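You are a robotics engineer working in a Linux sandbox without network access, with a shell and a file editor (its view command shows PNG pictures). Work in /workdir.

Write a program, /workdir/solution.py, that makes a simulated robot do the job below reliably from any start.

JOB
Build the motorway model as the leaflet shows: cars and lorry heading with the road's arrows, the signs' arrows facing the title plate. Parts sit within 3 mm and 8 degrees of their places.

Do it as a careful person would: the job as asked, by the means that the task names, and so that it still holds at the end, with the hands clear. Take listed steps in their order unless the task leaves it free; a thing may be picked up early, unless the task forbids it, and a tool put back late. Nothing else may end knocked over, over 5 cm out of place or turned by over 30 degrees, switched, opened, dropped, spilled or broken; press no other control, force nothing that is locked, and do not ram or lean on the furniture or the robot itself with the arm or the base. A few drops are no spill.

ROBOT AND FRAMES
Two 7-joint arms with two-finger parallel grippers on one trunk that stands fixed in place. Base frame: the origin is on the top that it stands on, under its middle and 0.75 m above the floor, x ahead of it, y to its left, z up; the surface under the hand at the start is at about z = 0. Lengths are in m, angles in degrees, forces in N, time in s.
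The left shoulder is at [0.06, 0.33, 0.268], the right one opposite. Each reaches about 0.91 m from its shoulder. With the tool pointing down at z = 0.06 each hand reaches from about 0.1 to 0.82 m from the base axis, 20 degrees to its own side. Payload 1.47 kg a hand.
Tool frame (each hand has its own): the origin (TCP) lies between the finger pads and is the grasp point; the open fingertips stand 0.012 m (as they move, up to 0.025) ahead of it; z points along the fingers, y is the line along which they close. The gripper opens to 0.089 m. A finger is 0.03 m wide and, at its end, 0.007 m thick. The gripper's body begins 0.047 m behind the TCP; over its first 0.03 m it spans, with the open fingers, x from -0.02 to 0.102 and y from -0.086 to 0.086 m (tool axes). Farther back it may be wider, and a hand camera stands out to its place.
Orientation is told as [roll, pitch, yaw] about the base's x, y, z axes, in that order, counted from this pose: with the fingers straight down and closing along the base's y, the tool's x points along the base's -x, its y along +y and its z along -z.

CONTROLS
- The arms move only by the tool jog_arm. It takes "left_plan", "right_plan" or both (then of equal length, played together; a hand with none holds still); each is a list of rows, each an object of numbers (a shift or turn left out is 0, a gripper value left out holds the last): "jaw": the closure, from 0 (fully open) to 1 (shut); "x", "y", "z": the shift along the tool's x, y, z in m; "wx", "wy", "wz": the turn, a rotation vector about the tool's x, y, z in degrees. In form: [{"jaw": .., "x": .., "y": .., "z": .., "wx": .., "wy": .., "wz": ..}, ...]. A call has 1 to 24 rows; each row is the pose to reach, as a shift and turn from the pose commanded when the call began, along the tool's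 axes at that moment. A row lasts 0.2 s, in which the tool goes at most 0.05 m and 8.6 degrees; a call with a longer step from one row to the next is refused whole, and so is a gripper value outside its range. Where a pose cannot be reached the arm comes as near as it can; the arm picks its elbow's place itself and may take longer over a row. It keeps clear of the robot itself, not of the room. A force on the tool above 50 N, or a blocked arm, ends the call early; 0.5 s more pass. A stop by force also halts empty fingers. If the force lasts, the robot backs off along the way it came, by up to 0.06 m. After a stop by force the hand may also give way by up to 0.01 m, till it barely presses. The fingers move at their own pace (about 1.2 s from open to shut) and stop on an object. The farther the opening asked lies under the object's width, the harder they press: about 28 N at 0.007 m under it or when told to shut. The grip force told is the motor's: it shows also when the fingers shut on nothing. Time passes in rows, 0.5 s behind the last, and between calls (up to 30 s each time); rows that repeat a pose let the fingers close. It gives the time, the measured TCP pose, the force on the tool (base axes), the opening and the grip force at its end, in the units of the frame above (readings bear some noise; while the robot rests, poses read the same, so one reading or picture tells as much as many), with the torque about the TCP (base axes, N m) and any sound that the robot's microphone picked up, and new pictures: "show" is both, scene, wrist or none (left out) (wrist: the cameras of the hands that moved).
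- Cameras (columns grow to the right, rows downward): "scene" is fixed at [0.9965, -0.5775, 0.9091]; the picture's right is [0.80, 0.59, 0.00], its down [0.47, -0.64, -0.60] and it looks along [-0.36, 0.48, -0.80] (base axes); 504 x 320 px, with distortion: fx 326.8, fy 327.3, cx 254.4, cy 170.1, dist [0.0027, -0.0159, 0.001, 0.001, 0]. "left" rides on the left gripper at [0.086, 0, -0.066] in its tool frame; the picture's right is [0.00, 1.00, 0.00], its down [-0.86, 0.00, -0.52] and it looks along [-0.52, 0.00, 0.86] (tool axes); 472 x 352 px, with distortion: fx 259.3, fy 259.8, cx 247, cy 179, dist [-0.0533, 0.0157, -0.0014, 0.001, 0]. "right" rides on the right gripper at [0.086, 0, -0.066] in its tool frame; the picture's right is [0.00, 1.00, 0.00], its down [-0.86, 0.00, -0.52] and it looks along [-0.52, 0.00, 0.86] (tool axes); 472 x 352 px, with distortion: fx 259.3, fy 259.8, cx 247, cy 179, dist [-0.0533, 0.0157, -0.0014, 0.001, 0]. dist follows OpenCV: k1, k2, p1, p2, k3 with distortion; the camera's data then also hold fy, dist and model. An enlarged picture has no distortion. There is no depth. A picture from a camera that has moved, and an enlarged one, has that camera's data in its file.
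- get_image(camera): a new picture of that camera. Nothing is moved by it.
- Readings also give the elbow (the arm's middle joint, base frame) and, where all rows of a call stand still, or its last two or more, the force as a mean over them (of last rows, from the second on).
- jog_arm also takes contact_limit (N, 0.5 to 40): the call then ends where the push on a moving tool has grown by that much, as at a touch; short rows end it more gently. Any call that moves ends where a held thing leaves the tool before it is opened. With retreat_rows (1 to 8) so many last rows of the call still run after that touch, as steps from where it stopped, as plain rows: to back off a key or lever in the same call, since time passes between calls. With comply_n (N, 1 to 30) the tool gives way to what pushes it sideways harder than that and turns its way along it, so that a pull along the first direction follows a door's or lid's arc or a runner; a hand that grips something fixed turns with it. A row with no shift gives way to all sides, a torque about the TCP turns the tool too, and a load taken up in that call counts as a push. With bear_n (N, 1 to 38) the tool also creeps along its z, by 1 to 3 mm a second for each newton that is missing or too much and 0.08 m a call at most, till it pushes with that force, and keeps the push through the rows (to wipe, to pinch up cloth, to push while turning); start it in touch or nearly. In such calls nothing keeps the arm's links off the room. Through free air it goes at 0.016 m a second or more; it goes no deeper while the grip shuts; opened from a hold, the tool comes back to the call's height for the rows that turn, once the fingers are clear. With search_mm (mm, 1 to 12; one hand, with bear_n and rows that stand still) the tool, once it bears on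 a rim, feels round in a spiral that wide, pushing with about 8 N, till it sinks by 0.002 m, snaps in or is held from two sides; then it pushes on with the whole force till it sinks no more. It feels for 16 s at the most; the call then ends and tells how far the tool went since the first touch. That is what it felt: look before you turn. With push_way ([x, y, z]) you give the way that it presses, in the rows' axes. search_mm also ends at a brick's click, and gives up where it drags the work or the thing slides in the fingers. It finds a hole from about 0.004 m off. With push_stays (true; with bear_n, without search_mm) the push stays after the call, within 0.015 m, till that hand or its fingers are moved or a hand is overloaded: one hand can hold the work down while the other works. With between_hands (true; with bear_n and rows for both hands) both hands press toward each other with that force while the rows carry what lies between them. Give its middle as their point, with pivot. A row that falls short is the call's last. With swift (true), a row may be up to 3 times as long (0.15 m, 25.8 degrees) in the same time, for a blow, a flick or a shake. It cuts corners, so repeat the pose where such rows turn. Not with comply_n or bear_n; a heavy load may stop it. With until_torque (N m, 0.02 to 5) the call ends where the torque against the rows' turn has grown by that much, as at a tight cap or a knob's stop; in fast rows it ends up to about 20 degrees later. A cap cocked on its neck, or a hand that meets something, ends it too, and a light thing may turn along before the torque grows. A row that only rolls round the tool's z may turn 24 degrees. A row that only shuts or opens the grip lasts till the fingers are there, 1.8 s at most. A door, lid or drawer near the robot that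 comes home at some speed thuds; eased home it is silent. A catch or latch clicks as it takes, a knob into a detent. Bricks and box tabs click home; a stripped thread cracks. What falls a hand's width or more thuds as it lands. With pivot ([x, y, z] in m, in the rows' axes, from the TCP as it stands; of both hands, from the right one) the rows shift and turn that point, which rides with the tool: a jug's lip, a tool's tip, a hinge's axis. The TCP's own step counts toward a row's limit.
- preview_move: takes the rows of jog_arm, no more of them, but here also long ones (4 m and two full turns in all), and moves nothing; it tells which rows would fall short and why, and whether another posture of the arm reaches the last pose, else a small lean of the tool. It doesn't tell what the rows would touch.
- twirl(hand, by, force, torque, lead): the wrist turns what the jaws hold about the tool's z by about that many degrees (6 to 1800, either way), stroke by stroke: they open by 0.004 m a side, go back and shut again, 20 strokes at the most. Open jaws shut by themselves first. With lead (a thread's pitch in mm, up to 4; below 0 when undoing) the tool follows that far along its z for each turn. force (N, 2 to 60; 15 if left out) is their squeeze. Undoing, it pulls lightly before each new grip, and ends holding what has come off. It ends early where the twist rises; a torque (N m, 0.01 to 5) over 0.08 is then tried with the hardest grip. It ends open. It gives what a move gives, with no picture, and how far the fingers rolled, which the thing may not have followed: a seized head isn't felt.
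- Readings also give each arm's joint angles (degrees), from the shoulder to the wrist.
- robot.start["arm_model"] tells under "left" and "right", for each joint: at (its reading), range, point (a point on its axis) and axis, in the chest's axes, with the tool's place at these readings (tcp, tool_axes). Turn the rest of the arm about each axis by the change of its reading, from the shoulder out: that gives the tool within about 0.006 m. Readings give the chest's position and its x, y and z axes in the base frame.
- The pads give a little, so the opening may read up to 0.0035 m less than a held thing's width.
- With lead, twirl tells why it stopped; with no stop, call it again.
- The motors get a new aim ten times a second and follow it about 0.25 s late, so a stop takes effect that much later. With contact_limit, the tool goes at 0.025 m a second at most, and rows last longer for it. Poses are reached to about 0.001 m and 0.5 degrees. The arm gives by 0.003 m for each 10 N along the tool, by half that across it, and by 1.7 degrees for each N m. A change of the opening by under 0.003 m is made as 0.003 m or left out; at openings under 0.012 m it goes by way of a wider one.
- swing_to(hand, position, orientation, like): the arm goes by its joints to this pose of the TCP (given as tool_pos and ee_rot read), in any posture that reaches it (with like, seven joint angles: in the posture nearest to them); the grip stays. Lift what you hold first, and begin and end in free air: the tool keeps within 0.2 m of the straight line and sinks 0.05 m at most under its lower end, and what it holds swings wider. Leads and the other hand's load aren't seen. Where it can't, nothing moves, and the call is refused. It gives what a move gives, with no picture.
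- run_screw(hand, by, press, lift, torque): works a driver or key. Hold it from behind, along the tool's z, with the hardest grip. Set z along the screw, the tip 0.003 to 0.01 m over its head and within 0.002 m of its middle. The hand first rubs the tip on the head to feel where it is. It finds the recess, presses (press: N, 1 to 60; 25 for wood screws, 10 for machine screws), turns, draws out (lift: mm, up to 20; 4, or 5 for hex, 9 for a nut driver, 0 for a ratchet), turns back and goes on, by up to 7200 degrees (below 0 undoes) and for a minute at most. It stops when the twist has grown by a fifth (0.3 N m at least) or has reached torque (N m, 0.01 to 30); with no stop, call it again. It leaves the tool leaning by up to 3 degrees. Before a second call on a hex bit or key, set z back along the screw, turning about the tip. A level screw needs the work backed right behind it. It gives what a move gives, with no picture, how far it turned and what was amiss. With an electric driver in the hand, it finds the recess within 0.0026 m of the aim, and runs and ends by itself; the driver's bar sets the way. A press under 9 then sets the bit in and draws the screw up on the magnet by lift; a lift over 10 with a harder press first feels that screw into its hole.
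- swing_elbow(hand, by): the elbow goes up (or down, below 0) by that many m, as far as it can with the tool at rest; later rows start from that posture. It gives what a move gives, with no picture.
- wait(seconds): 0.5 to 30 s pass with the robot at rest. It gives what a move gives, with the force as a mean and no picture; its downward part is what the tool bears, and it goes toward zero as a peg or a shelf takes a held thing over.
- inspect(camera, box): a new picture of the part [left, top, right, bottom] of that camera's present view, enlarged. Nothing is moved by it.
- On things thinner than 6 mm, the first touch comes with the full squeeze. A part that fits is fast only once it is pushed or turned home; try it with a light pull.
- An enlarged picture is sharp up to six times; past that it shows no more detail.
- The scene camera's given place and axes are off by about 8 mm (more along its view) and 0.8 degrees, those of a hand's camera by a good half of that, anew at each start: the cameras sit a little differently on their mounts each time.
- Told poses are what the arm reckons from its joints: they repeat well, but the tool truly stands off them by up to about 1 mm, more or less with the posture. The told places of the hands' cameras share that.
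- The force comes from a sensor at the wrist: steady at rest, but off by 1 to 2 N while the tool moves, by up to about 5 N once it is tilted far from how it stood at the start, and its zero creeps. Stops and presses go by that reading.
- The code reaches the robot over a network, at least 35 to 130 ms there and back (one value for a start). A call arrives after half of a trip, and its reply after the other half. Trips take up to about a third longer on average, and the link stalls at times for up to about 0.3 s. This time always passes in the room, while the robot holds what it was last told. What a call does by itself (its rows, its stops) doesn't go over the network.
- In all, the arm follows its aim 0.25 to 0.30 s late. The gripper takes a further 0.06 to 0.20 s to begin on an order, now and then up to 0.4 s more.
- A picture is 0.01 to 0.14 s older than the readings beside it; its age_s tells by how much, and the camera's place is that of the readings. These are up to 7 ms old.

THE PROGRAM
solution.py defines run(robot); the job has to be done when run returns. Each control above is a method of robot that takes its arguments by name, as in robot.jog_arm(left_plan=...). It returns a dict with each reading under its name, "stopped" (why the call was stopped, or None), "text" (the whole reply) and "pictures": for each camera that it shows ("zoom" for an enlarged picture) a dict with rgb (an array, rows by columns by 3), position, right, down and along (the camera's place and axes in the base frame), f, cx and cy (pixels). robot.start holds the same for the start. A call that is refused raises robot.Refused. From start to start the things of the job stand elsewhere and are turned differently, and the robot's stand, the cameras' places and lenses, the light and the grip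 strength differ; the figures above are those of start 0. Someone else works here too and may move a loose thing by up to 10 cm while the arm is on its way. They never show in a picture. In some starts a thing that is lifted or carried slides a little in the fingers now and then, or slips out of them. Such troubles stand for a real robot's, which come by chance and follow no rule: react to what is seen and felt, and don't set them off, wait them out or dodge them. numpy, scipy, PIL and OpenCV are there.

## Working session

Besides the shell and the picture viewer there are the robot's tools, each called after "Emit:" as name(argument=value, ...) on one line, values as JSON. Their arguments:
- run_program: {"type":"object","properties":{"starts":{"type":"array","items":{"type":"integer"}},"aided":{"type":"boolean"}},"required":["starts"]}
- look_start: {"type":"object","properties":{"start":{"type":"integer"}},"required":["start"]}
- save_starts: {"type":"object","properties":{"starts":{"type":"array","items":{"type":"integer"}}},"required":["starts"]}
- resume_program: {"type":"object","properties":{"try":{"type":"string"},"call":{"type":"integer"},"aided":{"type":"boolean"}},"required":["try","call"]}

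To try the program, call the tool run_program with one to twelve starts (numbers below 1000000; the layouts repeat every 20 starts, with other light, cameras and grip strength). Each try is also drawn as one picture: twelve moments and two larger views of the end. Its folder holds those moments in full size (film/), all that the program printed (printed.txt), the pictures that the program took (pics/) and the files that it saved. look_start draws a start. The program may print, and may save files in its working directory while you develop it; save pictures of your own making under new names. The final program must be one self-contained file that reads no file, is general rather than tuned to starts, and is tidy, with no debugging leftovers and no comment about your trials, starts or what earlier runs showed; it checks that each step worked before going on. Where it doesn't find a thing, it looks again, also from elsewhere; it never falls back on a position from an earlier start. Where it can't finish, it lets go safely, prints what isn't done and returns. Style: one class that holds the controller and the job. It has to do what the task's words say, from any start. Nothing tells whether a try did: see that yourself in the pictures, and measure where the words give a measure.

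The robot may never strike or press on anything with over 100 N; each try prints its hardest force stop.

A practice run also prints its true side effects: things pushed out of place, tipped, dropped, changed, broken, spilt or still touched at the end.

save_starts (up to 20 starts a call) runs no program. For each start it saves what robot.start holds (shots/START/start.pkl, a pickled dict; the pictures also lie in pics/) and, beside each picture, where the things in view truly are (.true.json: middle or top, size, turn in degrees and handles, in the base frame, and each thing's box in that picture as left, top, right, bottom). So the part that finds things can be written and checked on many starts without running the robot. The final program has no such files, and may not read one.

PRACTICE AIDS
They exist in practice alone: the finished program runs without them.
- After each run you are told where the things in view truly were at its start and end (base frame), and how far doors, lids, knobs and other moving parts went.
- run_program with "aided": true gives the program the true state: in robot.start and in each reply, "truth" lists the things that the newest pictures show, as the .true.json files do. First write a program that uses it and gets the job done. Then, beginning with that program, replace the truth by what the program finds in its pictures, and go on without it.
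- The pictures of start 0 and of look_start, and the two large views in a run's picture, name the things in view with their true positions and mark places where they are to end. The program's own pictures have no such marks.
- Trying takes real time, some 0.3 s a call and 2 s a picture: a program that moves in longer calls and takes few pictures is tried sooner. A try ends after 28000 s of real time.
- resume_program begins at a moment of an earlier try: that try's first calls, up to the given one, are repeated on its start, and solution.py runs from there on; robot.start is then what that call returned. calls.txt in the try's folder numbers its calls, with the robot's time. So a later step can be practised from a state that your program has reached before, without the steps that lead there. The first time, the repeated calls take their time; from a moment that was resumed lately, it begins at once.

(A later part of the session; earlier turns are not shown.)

```bash
cd /workdir && sed -n 420,800p src/f_builder.py
```

```text
        """Points on the floor where some missing parts may be."""
        spots = carry(self.mat.pose, grid((-0.05, 0, 0), (0.29, 0.66), step))
        spots[:, 2] = self.floor(spots)
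        likely = np.zeros(len(spots), bool)
        for part in parts:
            if part.last is None:
                likely |= spots[:, 2] < BASE_TOP
            else:
                distance = np.linalg.norm(spots[:, :2] - middle_of(part.shape, part.last)[:2], axis=1)
                likely |= distance < SEARCH_REACH[part.searches]
        return spots[likely & (box_gap(carry(inverse(self.leaflet.pose), spots), LEAFLET_BULK) > 0)]

    def survey(self, spots):
        """Views that show each spot, and those near the mat twice, as far as the arms get them."""
        first, looks = self.pictures, np.zeros(len(spots), int)
        near = box_gap(carry(inverse(self.mat.pose), spots), self.mat.shape.box) < 0.09
        for arm in sorted(self.arms, key=lambda arm: arm.parked):
            own = spots[:, 1] * arm.points[0, 1] >= 0
            if own.sum() < 0.25 * len(spots) and len(spots) < 200 or not own.any():
                continue
            self.open_to(arm, FULL_OPENING)
            targets = spots[own][np.unique(np.floor(spots[own] / 0.07), axis=0, return_index=True)[1]]
            tools = viewpoints(targets, 0.35, (0, 14, 28), 30)
            costs, joints = self.hardship(arm, tools, gripper(FULL_OPENING), 0.04)
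            tools, joints, costs = (values[np.isfinite(costs)] for values in (tools, joints, costs))
            shown = in_survey_view(carry(inverse(tools @ arm.mount), spots))
            while len(tools):
                gains = shown @ (own * ((looks == 0) * (1.5 + 1.5 * near) + (looks == 1) * near))
                best = np.argmax(gains / (2 + costs + 0.2 * np.abs(joints - arm.joints).max(1)))
                if gains[best] < min(30, 0.4 * own.sum()):
                    break
                if self.attempt(self.travel, arm, tools[best]):
                    looks += sees(self.staged(self.picture(arm, 1.3)), spots + 0.02 * UP, 20)[0]
                shown[apart(tools[best], tools)[0] < 0.05] = False
        return [view for view in self.views if view.number >= first]

    def find_missing(self, place):
        """Searches ever more widely for parts that are not on the map."""
        if all(part.name != place.name for part in self.loose()):
            for part in self.missing():
                part.searches = min(part.searches, len(SEARCH_REACH) - 1)
        while parts := [part for part in self.missing() if part.searches < len(SEARCH_REACH)]:
            views = self.survey(self.bench_spots(parts, 0.03))
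            if all(part.last is None for part in self.parts):
                views = self.views
                guesses = [self.mat.pose @ shift(y=y) for y in (0, 0.04, -0.04)]
                found = best_fit(self.mat.shape, guesses, [self.staged(view) for view in views],
                                 (30, 30, 1), (0.1, 0.1, 4), (16, 10, 6, 3, 1.5))
                self.mat.pose = levelled(self.mat, found.pose)
            self.find(parts, views)
            for part in parts:
                part.searches += part.pose is None

    def find(self, parts, views):
        """Puts those of the missing parts on the map that the views show."""
        bare = [Record(**{**vars(view), "clear": None, "blockers": view.blockers + [
            (self.leaflet.shape, self.leaflet.pose)]}) for view in views]
        finds = []
        for name in dict.fromkeys(part.name for part in parts):
            wanted = [part for part in parts if part.name == name]
            part, spots = wanted[0], self.bench_spots(wanted, SEARCH_STEP)
            for other in self.standing():
                spots = spots[box_gap(carry(inverse(other.pose), spots), other.shape.box) > 3 * MM]
            proposals = [proposal for rest, sweep in zip(part.kind.rests, part.kind.sweeps)
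                         for proposal in propose(part.shape, rest, sweep,
                                                 sift(part.shape, rest, spots, bare, SEARCH_STEP),
                                                 bare, SEARCH_STEP)]
            for _, pose in sorted(proposals, key=lambda proposal: -proposal[0])[:6 + 4 * len(wanted)]:
                finds.append((self.refine(part, [pose], self.showing(part, pose, bare)), wanted))
        for found, wanted in sorted(finds, key=lambda find: -find[0].score):
            part = next((part for part in wanted if part.pose is None), None)
            if (part and found.score > FOUND - 0.04 * max(part.searches - 2, 0) and found.share > 0.4
                    and all(overlap(part.shape, found.pose, other.shape, other.pose) < 0.1
                            and overlap(other.shape, other.pose, part.shape, found.pose) < 0.1
                            for other in self.standing())):
                part.pose, part.sure, part.since = found.pose, False, views[0].number

    def showing(self, part, pose, views):
        """The views that have a part at this pose near their camera and in their picture."""
        middle = middle_of(part.shape, pose)
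        distances = [np.linalg.norm(view.pose[:3, 3] - middle) for view in views]
        near = [views[k] for k in np.argsort(distances) if distances[k] < 0.55 and in_picture(
            views[k], project(views[k], carry(inverse(views[k].pose), middle[None]))[0], 0).all()]
        return near[:4]

    def refine(self, part, guesses, views):
        """The best fit of a part near some guesses; if it stands upright, it stands on its floor."""
        found = best_fit(part.shape, guesses, views, (4, 4, 1.5), (5, 5, 10), (3, 2, 1.2, 0.7, 0.5))
        floors = self.floor(carry(found.pose, part.shape.corners))
        if (np.ptp(floors) == 0 and floors[0] < BASE_TOP and found.pose[2, 2] > np.cos(np.radians(5))
                and abs(found.pose[2, 3] - floors[0]) < 3 * MM):
            upright = levelled(Record(rest=shift(z=floors[0])), found.pose)
            found = best_fit(part.shape, [upright], views, (4, 4, 0.3), (0.3, 0.3, 10), (1.5, 0.8, 0.5))
        return found

    def recheck(self, part, view):
        """Finds a loose part anew in a close view, and raises an error if it is not where it was."""
        about = frame(middle_of(part.shape, part.pose))
        tilts = [np.eye(4)] + [turn(axis, angle) for axis in "xy" for angle in (12, -12)]
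        found = self.refine(part, [about @ tilt @ inverse(about) @ part.pose for tilt in tilts],
                            [self.staged(view, part)])
        before, sure = part.pose, part.sure
        if found.score > CERTAIN:
            part.pose = found.pose
        else:
            self.take_off_map(part)
            self.find([part], [view])
            if part.pose is None and found.score > FOUND:
                part.pose = found.pose
        distance, angle = apart(before @ part.kind.turns, before if part.pose is None else part.pose)
        if part.pose is None or distance.min() > 0.012 or angle.min() > 35:
            raise InterruptedError(f"the {part.name} is not where it was")
        part.pose, part.sure = part.pose @ inverse(part.kind.turns[angle.argmin()]), sure

    def review(self, view, but=None):
        """Takes parts off the map that the view should show well and does not."""
        for part in self.standing(but):
            if np.linalg.norm(middle_of(part.shape, part.pose) - view.pose[:3, 3]) < 0.36:
                found = best_fit(part.shape, [part.pose], [self.staged(view, part)], 2, 3, (2, 1, 0.6))
                if found.share > 0.75 and found.score < 0.17:
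                    print(f"A {part.name} has left its place.")
                    self.take_off_map(part)

    def identify(self, part):
        """Settles which way round a part lies, where its outline leaves that open."""
        for looks in range(4):
            views = [self.staged(view, part) for view in self.showing(
                part, part.pose, [view for view in self.views if view.number >= part.since])]
            ways = [self.refine(part, [part.pose @ way], views) for way in part.kind.alike]
            ways.sort(key=lambda way: -way.score - 0.03 * way.pose[2, 2])
            if part.kind.mark:
                marks = [mark_contrast(part.kind, way.pose, views) for way in ways]
                ways = ([way for way, mark in zip(ways, marks) if mark and mark > 0.22]
                        or [way for way, mark in zip(ways, marks) if mark is None] or ways)
            ways = [way for way in ways if way.score > ways[0].score - 0.09]
            if len(ways) == 1 or looks == 3:
                break
            normal = part.kind.mark.normal if part.kind.mark else np.eye(3)[0]
            normals = np.array([way.pose[:3, :3] @ normal for way in ways])
            middle = middle_of(part.shape, part.pose)
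            tools = np.concatenate([viewpoints(middle, distance, (10, 35, 50)) for distance in (0.2, 0.27)])
            eyes = (tools @ shift(*CAMERA))[:, :3, 3]
            facing = (unit(eyes - middle) @ normals.T).max(1)
            clear = unblocked(eyes, middle, self.staged(self.views[-1], part).blockers[1:])
            costs = np.where(clear & (facing > 0.45), 4 * (1 - facing) + self.likeness(tools) / 3, np.inf)
            if not self.attempt(self.look, self.arms, tools, costs, 1.5):
                break
            self.recheck(part, self.views[-1])
        if part.kind.mark and len(ways) > 1:
            ways.sort(key=lambda way: -way.pose[2, 2])
        part.pose, part.sure = ways[0].pose, True

    def look_model_over(self):
        """Sees that every part is still in its place."""
        for side in (1, -1):
            tools = viewpoints(self.base.pose[:3, 3] + 0.03 * UP, 0.3, (15, 30, 45))
            self.review(self.look(self.arms, tools, -2 * side * tools[:, :3, 0] @ self.base.pose[:3, 1], 1.0))

    # ------------------------------------------------------------ planning

    def best_move(self, arm, part, goals, surcharges, limit=np.inf):
        """The cheapest way for an arm to bring a part to one of some poses, if it costs less
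        than the limit."""
        best = Record(cost=limit, arm=None)
        holding = arm.load is part
        for grips in [arm.grips] if holding else grips_of(part.kind):
            boxes = gripper(grips.width, grips.opened, STAND_OFF)
            picks = grips.costs + (0 if holding else
                                   rough_cost(arm, part.shape, part.pose[None], grips, 40)[0] + arm.parked)
            puts = rough_cost(arm, part.shape, goals, grips, 30) + surcharges[:, None]
            rough = picks + puts.min(0)
            for batch in np.array_split(np.argsort(rough)[:1500], 15):
                batch = batch[rough[batch] < best.cost]
                if not len(batch):
                    break
                cost, joints = np.zeros(1), arm.joints[None]
                if not holding:
                    cost, joints = self.hardship(arm, part.pose @ grips.poses[batch], boxes, 0.008, part, 0.07)
                totals = puts[:, batch] + picks[batch] + cost + 0.08 * np.abs(joints - arm.joints).max(1)
                pairs = np.argsort(totals, axis=None)[:200]
                goal, grip = np.unravel_index(pairs[totals.flat[pairs] < best.cost], totals.shape)
                if len(goal):
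                    cost, final = self.hardship(arm, goals[goal] @ grips.poses[batch[grip]], boxes, 0.008, part, 0.07)
                    cost += totals[goal, grip] + 0.08 * np.abs(final - joints[grip]).max(1)
                    k = cost.argmin()
                    if cost[k] < best.cost:
                        best = Record(cost=cost[k], arm=arm, part=part, goal=goals[goal[k]], place=None,
                                      grip=grips.poses[batch[grip[k]]], width=grips.width, opened=grips.opened)
        return best

    def plan(self, place):
        """The move of a part to its place; or to a better place to take it from; or of a part
        that is in the way."""
        holder = self.holder()
        arms = [holder] if holder else self.arms
        parts = [holder.load] if holder else [part for part in self.loose() if part.name == place.name]
        best = Record(cost=np.inf, arm=None)
        for part, arm in product(parts, arms):
            if part.name == place.name:
                goals = self.base.pose @ place.pose @ part.kind.turns
                move = self.best_move(arm, part, goals, np.zeros(len(goals)), best.cost)
                if move.arm:
                    best, best.place = move, place
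        for part in parts:
            if best.cost > 6 + 10 * part.stagings:
                move = self.plan_rest(arms, part, best.cost, 4 + 10 * part.stagings)
                best = move if move.arm else best
        if parts and not best.arm and not holder:
            for other in sorted(self.loose(), key=lambda other: apart(other.pose, parts[0].pose)[0]):
                if not best.arm and not other.stagings and apart(other.pose, parts[0].pose)[0] < 0.2:
                    best = self.plan_rest(arms, other)
        return best

    def free_spots(self, arm, part):
        """The three best spots on the mat for an arm to put a part down, with their costs."""
        radius = np.linalg.norm(part.shape.size[:2]) / 2
        spots = carry(self.mat.pose, grid(0, self.mat.shape.size[:2] / 2 - min(radius + 0.01, 0.05), 0.02))
        gap = np.min([box_gap(carry(inverse(thing.pose), spots + 0.01 * UP), thing.shape.box)
                      for thing in (self.base, *self.standing(part))], axis=0)
        costs = np.where(gap > radius + 0.008, 3 * shortfall(gap / (radius + 0.045)), np.inf)
        builder = min(self.arms, key=lambda arm: np.linalg.norm(arm.points[0] - self.base.pose[:3, 3]))
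        for shoulder in (arm.points[0], builder.points[0]):
            costs += ((np.linalg.norm((spots - shoulder)[:, :2], axis=1) - 0.48) / 0.2) ** 4
        for _ in range(3):
            best = costs.argmin()
            yield spots[best], costs[best]
            costs[np.linalg.norm(spots - spots[best], axis=1) < 0.06] = np.inf

    def plan_rest(self, arms, part, limit=np.inf, surcharge=0.0):
        """The cheapest move of a part to a free spot, best of all upright."""
        rests = np.array(part.kind.rests + part.kind.leans)
        worse = np.array([0.0] + [8.0] * (len(part.kind.rests) - 1) + [2.0] * len(part.kind.leans))
        rests = (turn("z", np.arange(0, 360, 30))[:, None] @ rests).reshape(-1, 4, 4)
        best = Record(cost=limit, arm=None)
        for arm in arms:
            for spot, cost in self.free_spots(arm, part):
                move = self.best_move(arm, part, frame(spot) @ rests,
                                      np.tile(worse, 12) + cost + surcharge, best.cost)
                best = move if move.arm else best
        return best

    # ------------------------------------------------------------ handling

    def stand_off(self, part, grip):
        """The grip, drawn back to where the camera has a good view of the part."""
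        return grip @ shift(z=middle_of(part.shape, inverse(grip))[2] - STAND_OFF)

    def pick(self, move):
        arm, part = move.arm, move.part
        self.open_to(arm, move.opened)
        self.travel(arm, part.pose @ self.stand_off(part, move.grip))
        view = self.picture(arm, 1.25)
        self.recheck(part, view)
        self.review(view, part)
        above, tool = part.pose @ self.stand_off(part, move.grip), part.pose @ move.grip
        boxes = gripper(move.width, move.opened, STAND_OFF)
        if self.hardship(arm, tool[None], boxes, 0.008, part)[0][0] > move.cost + 2:
            raise InterruptedError(f"the {part.name} needs another grip")
        stopped = self.jog(arm, [above, tool], contact_limit=6)
        if not stopped:
            self.play(arm, [{"jaw": 1.0}])
        if stopped or not -4.5 * MM < arm.opening - move.width < 3 * MM:
            trouble = stopped or f"the fingers shut to {arm.opening / MM:.0f} mm"
            arm.failures.append(tool)
            self.open_to(arm, max(move.opened, arm.opening + 0.006 * (not stopped)))
            self.jog(arm, [above])
            self.recheck(part, self.picture(arm, 1.25))
            raise InterruptedError(f"no grip on the {part.name}: {trouble}")
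        arm.load, arm.held = part, inverse(move.grip)
        arm.grips = Record(width=move.width, opened=move.opened, poses=move.grip[None], costs=np.zeros(1))
        self.take_off_map(part)

    def check_load(self, arm, view):
        """Sees how the part sits in the fingers, and raises an error if it has left them."""
        part = arm.load
        views = [Record(**{**vars(view), "blockers": view.blockers[:1]})]
        firm = best_fit(part.shape, [arm.pose @ arm.held], views, (1, 0.7, 0.7), (0.7, 1.2, 0.7),
                        (1.5, 1, 0.6, 0.4, 0.3), arm.pose)
        pads = shift(z=fingertip(arm.grips.width) - 0.008)
        slides = [shift(x, 0, z) @ pads @ turn("y", angle) @ inverse(pads)
                  for x, z, angle in product((0, 0.005, -0.005), (0, 0.005), (0, 10, -10))]
        slid = best_fit(part.shape, [arm.pose @ slide @ arm.held for slide in slides], views,
                        (4, 0.7, 4), (0.7, 8, 0.7), (2.5, 1.5, 1, 0.6, 0.4, 0.3), arm.pose)
        found = slid if slid.score > firm.score + 0.04 else firm
        if arm.opening < arm.grips.width - 5 * MM or found.score < 0.2 and arm.opening < 5 * MM:
            arm.load, part.last = None, arm.pose @ arm.held
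            raise InterruptedError(f"the {part.name} has slipped out of the fingers")
        arm.held = inverse(arm.pose) @ found.pose
        arm.grips.poses = inverse(arm.held)[None]
        view.blockers[1:] = [(part.shape, found.pose)]

    def check_base(self, view):
        """The base's pose in a close view; if it has been moved, it is sought and an error raised."""
        found = best_fit(self.base.pegged, [self.base.pose], [self.staged(view)], (2, 2, 0.6),
                         (0.1, 0.1, 0.5), (2.5, 1.5, 0.8, 0.5, 0.3))
        if found.support < 0.35:
            self.sight_base(view.arm)
            raise InterruptedError("the base was not where it had been")
        self.set_base(levelled(self.base, found.pose))
        return found.pose

    def deliver(self, move):
        """Brings the held part to the goal of a move and lets it go there."""
        arm, part, goal = move.arm, move.part, move.goal
        above = shift(z=part.kind.peg_height + 0.012)
        on_base = inverse(self.base.pose) @ goal
        self.travel(arm, above @ goal @ inverse(arm.held))
        for _ in range(3):
            view = self.picture(arm)
            self.check_load(arm, view)
            if move.place:
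                goal = self.check_base(view) @ on_base
            tool = goal @ inverse(arm.held)
            distance, angle = apart(arm.pose, above @ tool)
            if distance < 0.004 and angle < 3:
                break
            boxes = gripper(arm.grips.width, arm.grips.opened, STAND_OFF)
            if np.isinf(self.hardship(arm, tool[None], boxes, 0.008, part)[0][0]):
                raise InterruptedError(f"the {part.name} has slid too far in the fingers")
            self.jog(arm, [above @ tool])
        if move.place:
            self.seat(arm, tool)
        else:
            part.stagings += 1
            self.jog(arm, [shift(z=0.008) @ tool, shift(z=-0.003) @ tool], contact_limit=4)
        self.let_go(arm)
        view = self.picture(arm, 1.25)
        if move.place:
            self.check_seat(part, move.place, goal, view)
        else:
            if 0.5 < goal[2, 2] < 0.99:
                part.pose, part.sure = levelled(Record(rest=shift(z=MAT_TOP)), goal), False
            self.recheck(part, view)
        self.review(view, part)

    def seat(self, arm, tool):
        """Puts the held part on its peg and presses it home."""
        height = arm.load.kind.peg_height
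        self.jog(arm, [shift(z=height + 0.003) @ tool])
        self.read(self.robot.wait(seconds=0.5))
        self.jog(arm, [shift(z=height) @ tool, tool], contact_limit=4)
        down = (-UP @ arm.pose[:3, :3]).tolist()
        if arm.pose[2, 3] - tool[2, 3] > height - 1.5 * MM:
            self.play(arm, [{}] * 4, bear_n=PRESS, search_mm=4, push_way=down)
        else:
            self.play(arm, [{}] * 8, bear_n=PRESS, push_way=down)

    def let_go(self, arm):
        part = arm.load
        self.open_to(arm, arm.grips.opened)
        part.pose, part.since, arm.load = arm.pose @ arm.held, self.pictures, None
        self.jog(arm, [part.pose @ self.stand_off(part, inverse(arm.held))])

    def put_aside(self, arm):
        """Sets the held part down on a free spot, just as it hangs."""
        part, (spot, _) = arm.load, next(self.free_spots(arm, arm.load))
        turned = turn("z", np.arange(0, 360, 15)) @ frame(axes=(arm.pose @ arm.held)[:3, :3])
        tools = np.array([frame(spot) @ resting(part.shape, way) for way in turned]) @ inverse(arm.held)
        high = shift(z=OVER_PARTS + 0.02) @ tools
        best = self.effort(arm, high).argmin()
        self.travel(arm, high[best])
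        self.jog(arm, [shift(z=-0.003) @ tools[best]], contact_limit=4)
        self.let_go(arm)
        self.take_off_map(part)

    def check_seat(self, part, place, goal, view):
        """Sees that a part sits in its place, and raises an error if it does not."""
        found = best_fit(part.shape, [goal, part.pose], [self.staged(view, part)], (1.5, 1.5, 3), 3,
                         (2, 1.2, 0.7, 0.4, 0.3))
        distance, angle = apart(goal, found.pose)
        if found.score < FOUND or distance > 1.6 * MM or angle > 5:
            self.recheck(part, view)
            raise InterruptedError(f"the {part.name} sits {distance / MM:.1f} mm and {angle:.0f} degrees off")
        part.pose, part.place, place.part = goal, place, part
        print(f"The {part.name} is in place.")


def run(robot):
    Builder(robot).run()
```

```bash
cd /workdir && cat fake.py; cat tail.py devcfg.py mk.sh
```

```text
from dev import *
import dev
from truth import things
from mont import load
import copy
COL={k:np.array(v[0],float) for k,v in PAINTS.items()}; COL['mat']=np.array([105.,88,68]); COL['table']=np.array([165.,175,188]); COL['white']=np.array([175.,185,190])
_build=dev.build
def keep(solids,marks=(),*a,**k):
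    r=_build(solids,marks,*a,**k); r.solids=list(solids); r.marks=list(marks); return r
dev.build=keep
DIRS=unit(np.array([d for d in product((-1,0,1),repeat=3) if any(d)],float))
def faces(shape):
    if not hasattr(shape,'faces'):
        shape.faces=[]
        for b in shape.solids:
            P=b.corners if b.rounding==0 else (b.corners[:,None]+b.rounding*DIRS).reshape(-1,3)
            h=ConvexHull(P); shape.faces.append((P[h.simplices],h.equations[:,:3],b.colour))
    return shape.faces
def render(items,cam,f,c,size,rng):
    S=2; im=np.zeros((size[1]*S,size[0]*S,3),np.uint8)+110; back=inverse(cam); L=unit(np.array([.3,.4,1]))
    def poly(P,col):
        if (P[:,2]<.01).all(): return
        if (P[:,2]<.01).any():
            Q=[]
            for a,b in zip(P,np.roll(P,-1,0)):
                if a[2]>=.01: Q.append(a)
                if (a[2]>=.01)!=(b[2]>=.01): Q.append(a+(b-a)*(.01-a[2])/(b[2]-a[2]))
            P=np.array(Q)
        u=(P[:,:2]/P[:,2:]*f+c+.5)*S-.5
        if (u.max(0)<0).any() or (u.min(0)>np.array(size)*S).any(): return
        cen=u.mean(0); u=u-.35*np.sign(u-cen)*(np.abs(u-cen)>.5)
        cv2.fillPoly(im,[np.round(np.clip(u,-1e5,1e5)*16).astype(np.int32)],[float(x) for x in col],cv2.LINE_8,4)
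    todo=[]
    for shape,pose,layer in items:
        T=back@pose; d0=np.linalg.norm(middle_of(shape,T))
        for k,(tri,n,col) in enumerate(faces(shape)):
            lay=layer if layer>=9 or k==0 else 9
            todo.append((lay,-np.linalg.norm(carry(T,tri.reshape(-1,3).mean(0)[None])) if lay==9 and layer<9 else -d0,carry(pose,tri.reshape(-1,3))[:,2].mean(),len(todo),shape,T,pose,k))
    for lay,_,_,_,shape,T,pose,k in sorted(todo,key=lambda t:t[:4]):
        tri,n,col=shape.faces[k]; P=carry(T,tri.reshape(-1,3)).reshape(-1,3,3); nn=n@T[:3,:3].T
        sh=.72+.38*(n@pose[:3,:3].T@L)
        for j in np.flatnonzero((nn*P[:,0]).sum(1)<0): poly(P[j],COL[col]*sh[j])
        for m in shape.marks:
            if not inside(shape.planes[k],m.corners.mean(0)[None],.6*MM)[0]: continue
            C=m.corners
            if len(C)==2: a=np.cross(unit(C[1]-C[0]),m.normal)*.9*MM; C=np.array([C[0]+a,C[1]+a,C[1]-a,C[0]-a])
            Q=carry(T,C)
            if (T[:3,:3]@m.normal)@Q[0]<0: poly(Q,COL[m.colour]*(.72+.38*(pose[:3,:3]@m.normal@L))*(1.3 if m.colour=='grey' else 1))
    im=cv2.resize(im,size,interpolation=cv2.INTER_AREA).astype(np.float32)
    return np.clip(cv2.GaussianBlur(im,(0,0),.5)+rng.normal(0,1.5,im.shape),0,255).astype(np.uint8)
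class Refused(Exception): pass
class Fake:
    Refused=Refused
    def __init__(s,k,trouble=0,seed=0):
        s.rng=rng=np.random.default_rng(k+100*seed); s.trouble=trouble; st=load(k); s.K=dev.kit(); s.t=0; s.npic=0; s.ncall=0; s.events=[]
        T=things(k); B=[t for t in T if t['name']=='base'][0]
        sy=-.3 if k in(4,8,14,15,17,18) else {6:-.05,7:.05,13:-.05,19:-.05}.get(k,0); sx=-.05*(k==19)
        s.base=shift(*B['centre'][:2],.022)@turn('z',B['yaw']); s.mat=shift(.522+sx,sy,.006)
        s.sh=dict(base=dev.model_base(dev.base_pegs()),mat=dev.work_mat(),leaf=dev.leaflet(),table=keep([block('table',900,2400,(-30,0))],(),50,100),pegs=keep(dev.base_pegs()))
        s.leaf=shift(.22+sx+rng.uniform(-.03,.03),sy+rng.uniform(-.08,.0),0)@turn('z',90+rng.uniform(-8,8))@resting(s.sh['leaf'],turn('x',60)); s.table=shift(.27+sx,0,0)
        s.rack=np.array([[(.05+sx,-.75+sy,0),(.275+sx,-.45+sy,.28)],[(.48+sx,-.74+sy,0),(.62+sx,-.6+sy,.04)]])
        s.parts=[]
        for t in T:
            if t['name'] not in s.K: continue
            kd=s.K[t['name']]; c=np.array(t['centre'])
            R=turn('z',t['yaw'])@(kd.rests[1] if t['tilt']>60 else np.eye(4))
            if 1<t['tilt']<60:
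                d=c[:2]-s.mat[:2,3]; ax=np.argmax(np.abs(d)-[.16,.44]); R=turn('yx'[ax],t['tilt']*np.sign(d[ax])*(1,-1)[ax])@R
            P=frame(c-middle_of(kd.shape,R))@R
            if not 1<t['tilt']<60: P[2,3]+=s.floor(c[None])[0]-carry(P,kd.shape.corners)[:,2].min()
            s.parts.append(Record(name=t['name'],kind=kd,shape=kd.shape,pose=P,home=None))
        for n in ['beam','blue sign','green sign','orange sign']+['lamp']*(2-sum(p.name=='lamp' for p in s.parts)):
            kd=s.K[n]
            while True:
                c=np.array([rng.uniform(.39,.47 if n=='beam' else .66)+sx,rng.uniform(-.42,-.17)+sy,.006]); P=frame(c)@turn('z',rng.uniform(0,360))
                if s.free(kd.shape,P,.025): break
            s.parts.append(Record(name=n,kind=kd,shape=kd.shape,pose=P,home=None))
        for n,kd in s.K.items():
            if 'sign' in n: kd.shape.marks.append(patch('white','-y',-1.5,oblong(0,27,4,18)))
            elif kd.mark or 'car' in n: kd.shape.marks.append(patch('dark','-z',0,oblong(0,0,6.7,16.7)))
        s.places=[Record(name=n,pose=shift(x*MM,y*MM,z*MM)@turn('z',a)) for step in STEPS for n,x,y,z,a in step]
        s.arms={h:arm_model(st,h) for h in HANDS}
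        for a in s.arms.values():
            a.q=a.zero.copy(); a.pose=a.tool.copy(); a.w=.089; a.lens=nudged(np.eye(4),np.r_[rng.normal(0,.003,3),rng.normal(0,.005,3)]); a.load=None
        s.st=st; s.start=dict(st,**s.reply(None)); s.start['pictures']=dict(st['pictures'],scene=s.pic('scene'))
    def free(s,shape,P,gap,but=None):
        c=carry(P,shape.cloud)
        return all(box_gap(carry(inverse(q),c),b).min()>gap for q,b in [(p.pose,p.shape.box) for p in s.parts if p is not but]+[(s.base,s.sh['base'].box),(s.leaf,LEAFLET_BULK),(np.eye(4),s.rack)])
    def floor(s,P):
        h=np.zeros(len(P))
        for T,half,z in((s.mat,(.16,.44),.006),(s.base,(.13,.13),.022)): h[(np.abs(carry(inverse(T),P)[:,:2])<half).all(1)]=z
        return h
    def reply(s,stopped):
        r=dict(stopped=stopped,t=s.t,text='',pictures={}); s.ncall+=1
        for h,a in s.arms.items():
            r.update({h+'_tool_pos':a.pose[:3,3].round(4).tolist(),h+'_ee_rot':Rotation.from_matrix((a.pose@DOWN)[:3,:3]).as_euler('xyz',degrees=True).round(1).tolist(),h+'_joint angles':np.degrees(a.q).round(1).tolist(),h+'_grip_width':a.w,h+'_ft_force':[0,0,0],h+'_moment':[0,0,0],h+'_gripper_force':0})
        return r
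    def pic(s,h,box=None):
        p=s.st['pictures'][h]; size=p['rgb'].shape[1::-1]; f=p['f']; c=np.array([p['cx'],p['cy']]); s.npic+=1
        if box: z=size[0]/(box[2]-box[0]); f*=z; c=(c-box[:2])*z
        told=camera_pose(p) if h=='scene' else s.arms[h].pose@s.arms[h].mount
        cam=told@(s.arms[h].lens if h!='scene' else nudged(np.eye(4),np.array([.005,-.005,.008,.008,-.008,.004])))
        it=[(s.sh['table'],s.table,0),(s.sh['mat'],s.mat,1),(s.sh['base'],s.base,2),(s.sh['leaf'],s.leaf,3)]+[(q.shape,q.pose,11 if h!='scene' and q is s.arms[h].load else 9) for q in s.parts]
        if h!='scene':
            w=s.arms[h].w/MM; tip=fingertip(w*MM)/MM
            it.append((keep([block('dark',30,sorted((k*w/2,k*(w/2+8))),(tip-50,tip)) for k in(1,-1)],(),30,50),s.arms[h].pose,10))
        return dict(rgb=render(it,cam,f,c,size,s.rng),f=f,cx=c[0],cy=c[1],position=told[:3,3],right=told[:3,0],down=told[:3,1],along=told[:3,2])
    def get_image(s,camera): return dict(pictures={camera:s.pic(camera)})
    def inspect(s,camera,box): return dict(pictures={'zoom':s.pic(camera,box)})
    def wait(s,seconds): s.t+=seconds; return s.reply(None)
    def note(s,txt):
        if txt not in s.events[-3:]: s.events.append(txt); print('   !!',txt)
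    def seat_of(s,p):
        for pl in s.places:
            if pl.name!=p.name: continue
            for G in s.base@pl.pose@p.kind.turns:
                o=offset(G,p.pose)
                if np.linalg.norm(o[:2])<.012 and o[2]<.02 and np.linalg.norm(o[3:])<.3:
                    e=np.linalg.norm((carry(p.pose,p.shape.box[0]*[.9,.9,0])-carry(G,p.shape.box[0]*[.9,.9,0]))[:,:2],axis=1).max() if p.name=='beam' else np.linalg.norm(o[:2])
                    return G,o[2],e,pl
        return None
    def step(s,a,q,pose,guard):
        a.q,a.pose=q,pose
        if a.load: a.load.pose=pose@a.held
        B=gripper(a.w); back=inverse(pose); pts=carry(pose,lattice(B))
        for p in s.parts:
            if p is not a.load and np.linalg.norm(p.pose[:3,3]-pose[:3,3])<.35:
                if gripper_gap(carry(back@p.pose,p.shape.cloud),B).min()==0: s.note('gripper hits '+p.name)
                if a.load and not s.seat_of(a.load) and overlap(a.load.shape,a.load.pose,p.shape,p.pose)>0: s.note('load hits '+p.name)
        if (pts[:,2]<s.floor(pts)).any(): s.note('gripper hits floor')
        if box_gap(carry(inverse(s.leaf),pts),LEAFLET_BULK).min()==0 or box_gap(carry(inverse(s.leaf),links(a,q[None])[0]),LEAFLET_BULK).min()<.04: s.note('hits leaflet')
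        if box_gap(pts,s.rack).min()==0: s.note('hits rack/cloth')
        if a.load and guard:
            st=s.seat_of(a.load); c=carry(a.load.pose,a.load.shape.corners)
            if st: return st[1]<(.004 if st[2]<.0016 else a.load.kind.peg_height)
            return (c[:,2]<s.floor(c)).any()
    def settle(s,p,rest=None):
        if rest is None:
            R=[r@t for r in p.kind.rests for t in p.kind.turns]+([r@t for r in p.kind.rests for t in p.kind.alike] if p.kind.mark else [])
            rest=max(R,key=lambda r:r[2,:3]@p.pose[2,:3]); up=Rotation.align_vectors([UP],[p.pose[:3,:3]@rest[2,:3]])[0].as_matrix(); rest=frame(axes=up@p.pose[:3,:3])
        m=middle_of(p.shape,p.pose); p.pose=shift(m[0],m[1],s.floor(m[None])[0])@resting(p.shape,rest)
    def disturb(s,a):
        r=s.rng
        if s.trouble and a.load and r.random()<.05*s.trouble:
            d=shift(r.normal(0,.003),0,abs(r.normal(0,.003)))@turn('y',r.normal(0,6)); a.held=d@a.held; a.load.pose=a.pose@a.held; print('   ~~ slide',pp(d))
        if s.trouble and a.load and r.random()<.03*s.trouble:
            p=a.load; a.load=None; a.w=0; P=p.pose
            while True:
                p.pose=shift(*r.normal(0,.06,2))@P; s.settle(p,turn('z',r.uniform(0,360))@p.kind.rests[r.integers(len(p.kind.rests))])
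                if s.free(p.shape,p.pose,.005,p) and p.pose[0,3]<.7: break
            print('   ~~ dropped',p.name,pp(p.pose)); return 'the held thing left the tool'
        L=[p for p in s.parts if p.home is None and all(p is not b.load for b in s.arms.values())]
        if s.trouble and L and not a.load and r.random()<.04*s.trouble:
            p=min(L,key=lambda p:np.linalg.norm(p.pose[:2,3]-a.pose[:2,3])); P=p.pose
            for _ in range(50):
                p.pose=shift(*r.uniform(-.07,.07,2))@P; s.settle(p)
                if s.free(p.shape,p.pose,.015,p) and p.pose[0,3]<.7: print('   ~~ moved',p.name,pp(p.pose)); break
            else: p.pose=P
    def swing_to(s,hand,position,orientation,like):
        a=s.arms[hand]; T=frame(position,Rotation.from_euler('xyz',orientation,degrees=True).as_matrix())@DOWN
        q,c=reach(a,T[None],np.radians(like)); 
        if not np.isfinite(c[0]): raise Refused('no')
        n=int(np.abs(q[0]-a.q).max()/.08)+2; s.t+=.8+np.degrees(np.abs(q[0]-a.q).max())/50; Q=np.linspace(a.q,q[0],n)
        for qq,P in zip(Q,forward(a,Q)[0]): s.step(a,qq,P,False)
        a.pose=T; return s.reply(s.disturb(a))
    def jog_arm(s,left_plan=None,right_plan=None,contact_limit=None,bear_n=None,search_mm=None,push_way=None,**kw):
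        a=s.arms['left' if left_plan else 'right']; rows=left_plan or right_plan; assert 1<=len(rows)<=24; T0=a.pose; s.t+=.5+.2*len(rows); prev=T0
        if bear_n:
            st=s.seat_of(a.load) if a.load else None
            if st and st[2]<(.0016 if not search_mm else .005):
                if search_mm: print('   search needed, off by %.1f'%(st[2]*1e3)); s.t+=5
                s.errs=getattr(s,'errs',[])+[st[2]*1e3]
                a.pose=shift(*(st[0][:3,3]-a.load.pose[:3,3]))@a.pose; a.load.pose=st[0]; a.held=inverse(a.pose)@st[0]; a.load.home=st[3]
            else: s.note('press missed')
            return s.reply(None)
        for r in rows:
            T=nudged(T0,np.array([r.get(k,0) for k in('x','y','z','wx','wy','wz')])*np.repeat([1,np.pi/180],3)); d,an=apart(prev,T); assert d<=.05 and an<=8.6,(d,an)
            if contact_limit: s.t+=max(d/.025-.2,0)
            if d+an>1e-6:
                S=in_steps(prev,[T],.001 if contact_limit and a.load else .01); Q,c=reach(a,S,a.q)
                if not np.isfinite(c).all(): s.note('jog falls short'); return s.reply(None)
                for q,P in zip(Q,S):
                    if s.step(a,q,P,contact_limit): return s.reply('touch')
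                if a.load: a.load.home=None
            prev=T
            if 'jaw' in r:
                w=.089*(1-r['jaw']); s.t+=1
                if w>a.w and a.load:
                    if a.load.home is None: s.settle(a.load)
                    a.load=None
                if w<a.w:
                    for p in s.parts:
                        c=carry(inverse(a.pose)@p.pose,p.shape.skin); c=c[(np.abs(c[:,0])<.015)&(np.abs(c[:,1])<a.w/2)&(c[:,2]<fingertip(a.w))&(c[:,2]>-.03)]
                        if len(c) and r['jaw']==1:
                            Ra=(inverse(a.pose)@p.pose)[:3,:3]; y=Ra[:,np.argmax(np.abs(Ra[1]))]; y=y*np.sign(y[1])
                            fix=frame(axes=Rotation.align_vectors([[0,1,0]],[y])[0].as_matrix()) if p.name!='tree' else np.eye(4); fix=frame(c.mean(0))@fix@frame(-c.mean(0)); c=carry(fix,c)
                            a.held=shift(y=-(c[:,1].max()+c[:,1].min())/2)@fix@inverse(a.pose)@p.pose; w=np.ptp(c[:,1])-.001; a.load=p; p.pose=a.pose@a.held; break
                a.w=max(w,0)
        return s.reply(None)
if __name__=='__main__':
    tr=float(sys.argv[2]) if len(sys.argv)>2 else 0; seed=int(sys.argv[3]) if len(sys.argv)>3 else 0
    for k in map(int,sys.argv[1].split(',')):
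        r=Fake(k,tr,seed); t=time.time(); exec(open('/workdir/tail.py').read().split('#--run')[0],dev.__dict__)
        b=dev.Logged(r); b.run()
        print('== layout',k,'home',sum(p.home is not None for p in r.parts),'robot t %.0f cpu %.0f pics %d calls %d'%(r.t,time.time()-t,r.npic,r.ncall),r.events,'errs',np.round(getattr(r,'errs',[]),1))


import time, pickle, os
def _pp(T): return '(%.1f %.1f %.1f | %.1f %.1f %.1f)'%(*(T[:3,3]*1e3),*Rotation.from_matrix(T[:3,:3]).as_euler('xyz',degrees=True))
def _st(o): return '(%.1f %.1f %.1f | %.1f %.1f %.1f)'%(*(o[:3]*1e3),*np.degrees(o[3:]))
_best=best_fit; _last=[]
def best_fit(*a,**k):
    r=_best(*a,**k); _last.append(r); del _last[:-40]; return r
class Logged(Builder):
    save=False
    def read(s,reply):
        s.t=reply['t']; s.reply=reply; return super().read(reply)
    def calibrate(s,view,found):
        super().calibrate(view,found); print(' cal',view.arm.name,'sup %.2f'%found.support,_pp(s.base.pose),_pp(view.arm.lens))
    def find_leaflet(s):
        super().find_leaflet(); print(' leaf %.2f'%_last[-1].score,_pp(s.leaflet.pose),'mat',_pp(s.mat.pose))
    def find(s,parts,views):
        t=time.time(); super().find(parts,views)
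        print(' find %d views %.0fs:'%(len(views),time.time()-t),', '.join(p.name+(' -' if p.pose is None else ' %d,%d,%d/%d'%(*(middle_of(p.shape,p.pose)[:2]*1e3),heading(p.pose),np.degrees(np.arccos(min(p.pose[2,2],1))))) for p in parts))
    def identify(s,part):
        n=s.pictures; super().identify(part); print(' ident',part.name,s.pictures-n,'looks',_pp(part.pose))
    def plan(s,place):
        t=time.time(); m=super().plan(place)
        if not m.arm: return m
        tilt=lambda T:np.degrees(np.arccos(min(-T[2,2],1)))
        print('t%d p%d plan %s %s cost %.1f w%d tilt %d>%d %s %.1fs'%(s.t,s.pictures,m.part.name,m.arm.name,m.cost,m.width*1e3,tilt(m.part.pose@m.grip) if m.part.pose is not None else -1,tilt(m.goal@m.grip),'' if m.place else 'STAGE '+_pp(m.goal),time.time()-t)); return m
    def recheck(s,part,view):
        P=part.pose
        try: super().recheck(part,view)
        finally: print(' recheck %.2f'%_last[-1].score,'-' if part.pose is None else _st(offset(P,part.pose)))
    def check_load(s,arm,view):
        H=arm.held
        try: super().check_load(arm,view)
        finally: print(' load w%.1f firm %.2f slid %.2f'%(arm.opening*1e3,_last[-2].score,_last[-1].score),_st(offset(H,arm.held)))
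    def check_base(s,view):
        B=s.base.pose
        try: return super().check_base(view)
        finally: print(' base sup %.2f'%_last[-1].support,_st(offset(B,_last[-1].pose)))
    def check_seat(s,part,place,goal,view):
        try: super().check_seat(part,place,goal,view)
        finally: print(' seat %.2f'%_last[-1].score,_st(offset(goal,_last[-1].pose)))
#--run
import re, traceback
class Spy:
    def __init__(s,robot):
        s.r=robot; s.start=robot.start; s.Refused=robot.Refused; s.n=0; s.f=open('dev_calls.txt','w'); s.b=None; s.truth={}; s.t0=time.time(); s.np=0
        os.makedirs('dev',exist_ok=True); pickle.dump(robot.start,open('dev/start.pkl','wb'))
    def __getattr__(s,name):
        def call(**k):
            s.n+=1; t=time.time(); a={q:v for q,v in k.items() if not q.endswith('_plan')}; h=k.get('hand') or k.get('camera')
            for q in HANDS:
                if q+'_plan' in k: h=q; a['rows']=len(k[q+'_plan']); a['last']={x:round(y,4) for x,y in k[q+'_plan'][-1].items()}
            for q in ('position','orientation','like','push_way','box'):
                if q in a: a[q]=np.round(a[q],3).tolist()
            try: r=getattr(s.r,name)(**k)
            except s.Refused as e:
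                print(s.n,name,a,'REFUSED',e,file=s.f,flush=True); print('  refused',name,e); raise
            h=h if h in HANDS else getattr(s,'h','left'); s.h=h
            if 't' not in r: print('%d r%.0f+%.1f'%(s.n,t-s.t0,time.time()-t),name,h,'picture',s.b and s.b.pictures,file=s.f,flush=True)
            else: print('%d t%.1f r%.0f+%.1f'%(s.n,r['t'],t-s.t0,time.time()-t),name,h,a,'->',r[h+'_tool_pos'],r[h+'_ee_rot'],'F',r[h+'_ft_force'],'M',r[h+'_moment'],'w',r[h+'_grip_width'],r[h+'_gripper_force'],'q',r[h+'_joint angles'],'STOP' if r['stopped'] else '',r['stopped'] or '',file=s.f,flush=True)
            extra=[l for l in r.get('text','').split('\n') if not re.match(r'(left_|right_|t:|chest|left joints allow|right joints allow|$)',l)]
            if name not in('get_image','inspect') and extra: print('     TEXT',' | '.join(extra)[:700],file=s.f,flush=True)
            if r.get('stopped') or 'bear_n' in k: print('  #%d'%s.n,name,{q:v for q,v in a.items() if q in('bear_n','search_mm','contact_limit')},'z %.1f'%(r[h+'_tool_pos'][2]*1e3),'F',r[h+'_ft_force'],'stop:',r['stopped'])
            if r.get('pictures') and s.b:
                b=s.b; key,p=next(iter(r['pictures'].items()))
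                pickle.dump(dict(call=s.n,cam=h,pic=dict(p,rgb=cv2.imencode('.png',p['rgb'])[1]),truth=r.get('truth'),base=b.base.pose,mat=b.mat.pose,leaflet=b.leaflet.pose,
                    arms={a.name:dict(lens=a.lens,mount=a.mount,pose=a.pose,opening=a.opening,load=a.load and b.parts.index(a.load) if False else next((i for i,q in enumerate(b.parts) if q is a.load),None),held=getattr(a,'held',None)) for a in b.arms},
                    parts=[(q.name,q.pose,bool(q.place)) for q in b.parts]),open('dev/%03d.pkl'%b.pictures,'wb'))
            return r
        return call
class Real(Logged):
    setbacks=0
    def attempt(s,step,*a):
        ok=super().attempt(step,*a); s.setbacks+=not ok
        if not getattr(s,'ending',0) and (s.setbacks>MAX_SETBACKS or time.time()-s.robot.t0>MAX_REAL): s.ending=1; raise RuntimeError('dev limit')
        return ok
    def work_on(s,place):
        print('-- call %d real %d'%(s.robot.n,time.time()-s.robot.t0)); super().work_on(place)
def run(robot):
    spy=Spy(robot); b=spy.b=Real(spy); k=int(re.search(r'start(\d+)',os.getcwd()).group(1))
    if k in ONLY: b.places=[p for i,p in enumerate(b.places) if i in ONLY[k]]
    b.run(); print('END t %.0f real %.0f pictures %d setbacks %d'%(b.t,time.time()-spy.t0,b.pictures,b.setbacks))
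MAX_SETBACKS=7; MAX_REAL=1700
ONLY={5:[0,1,3,4,5,6,7,8],3:list(range(10,19))}
#!/bin/bash
# mk.sh dev  -> with logging wrapper ; mk.sh -> final
cd /workdir
if [ "$1" = dev ]; then cat src/*.py tail.py devcfg.py > solution.py; else cat src/*.py > solution.py; fi
python3 -c "import ast,sys; ast.parse(open('solution.py').read())" && wc -l solution.py
```

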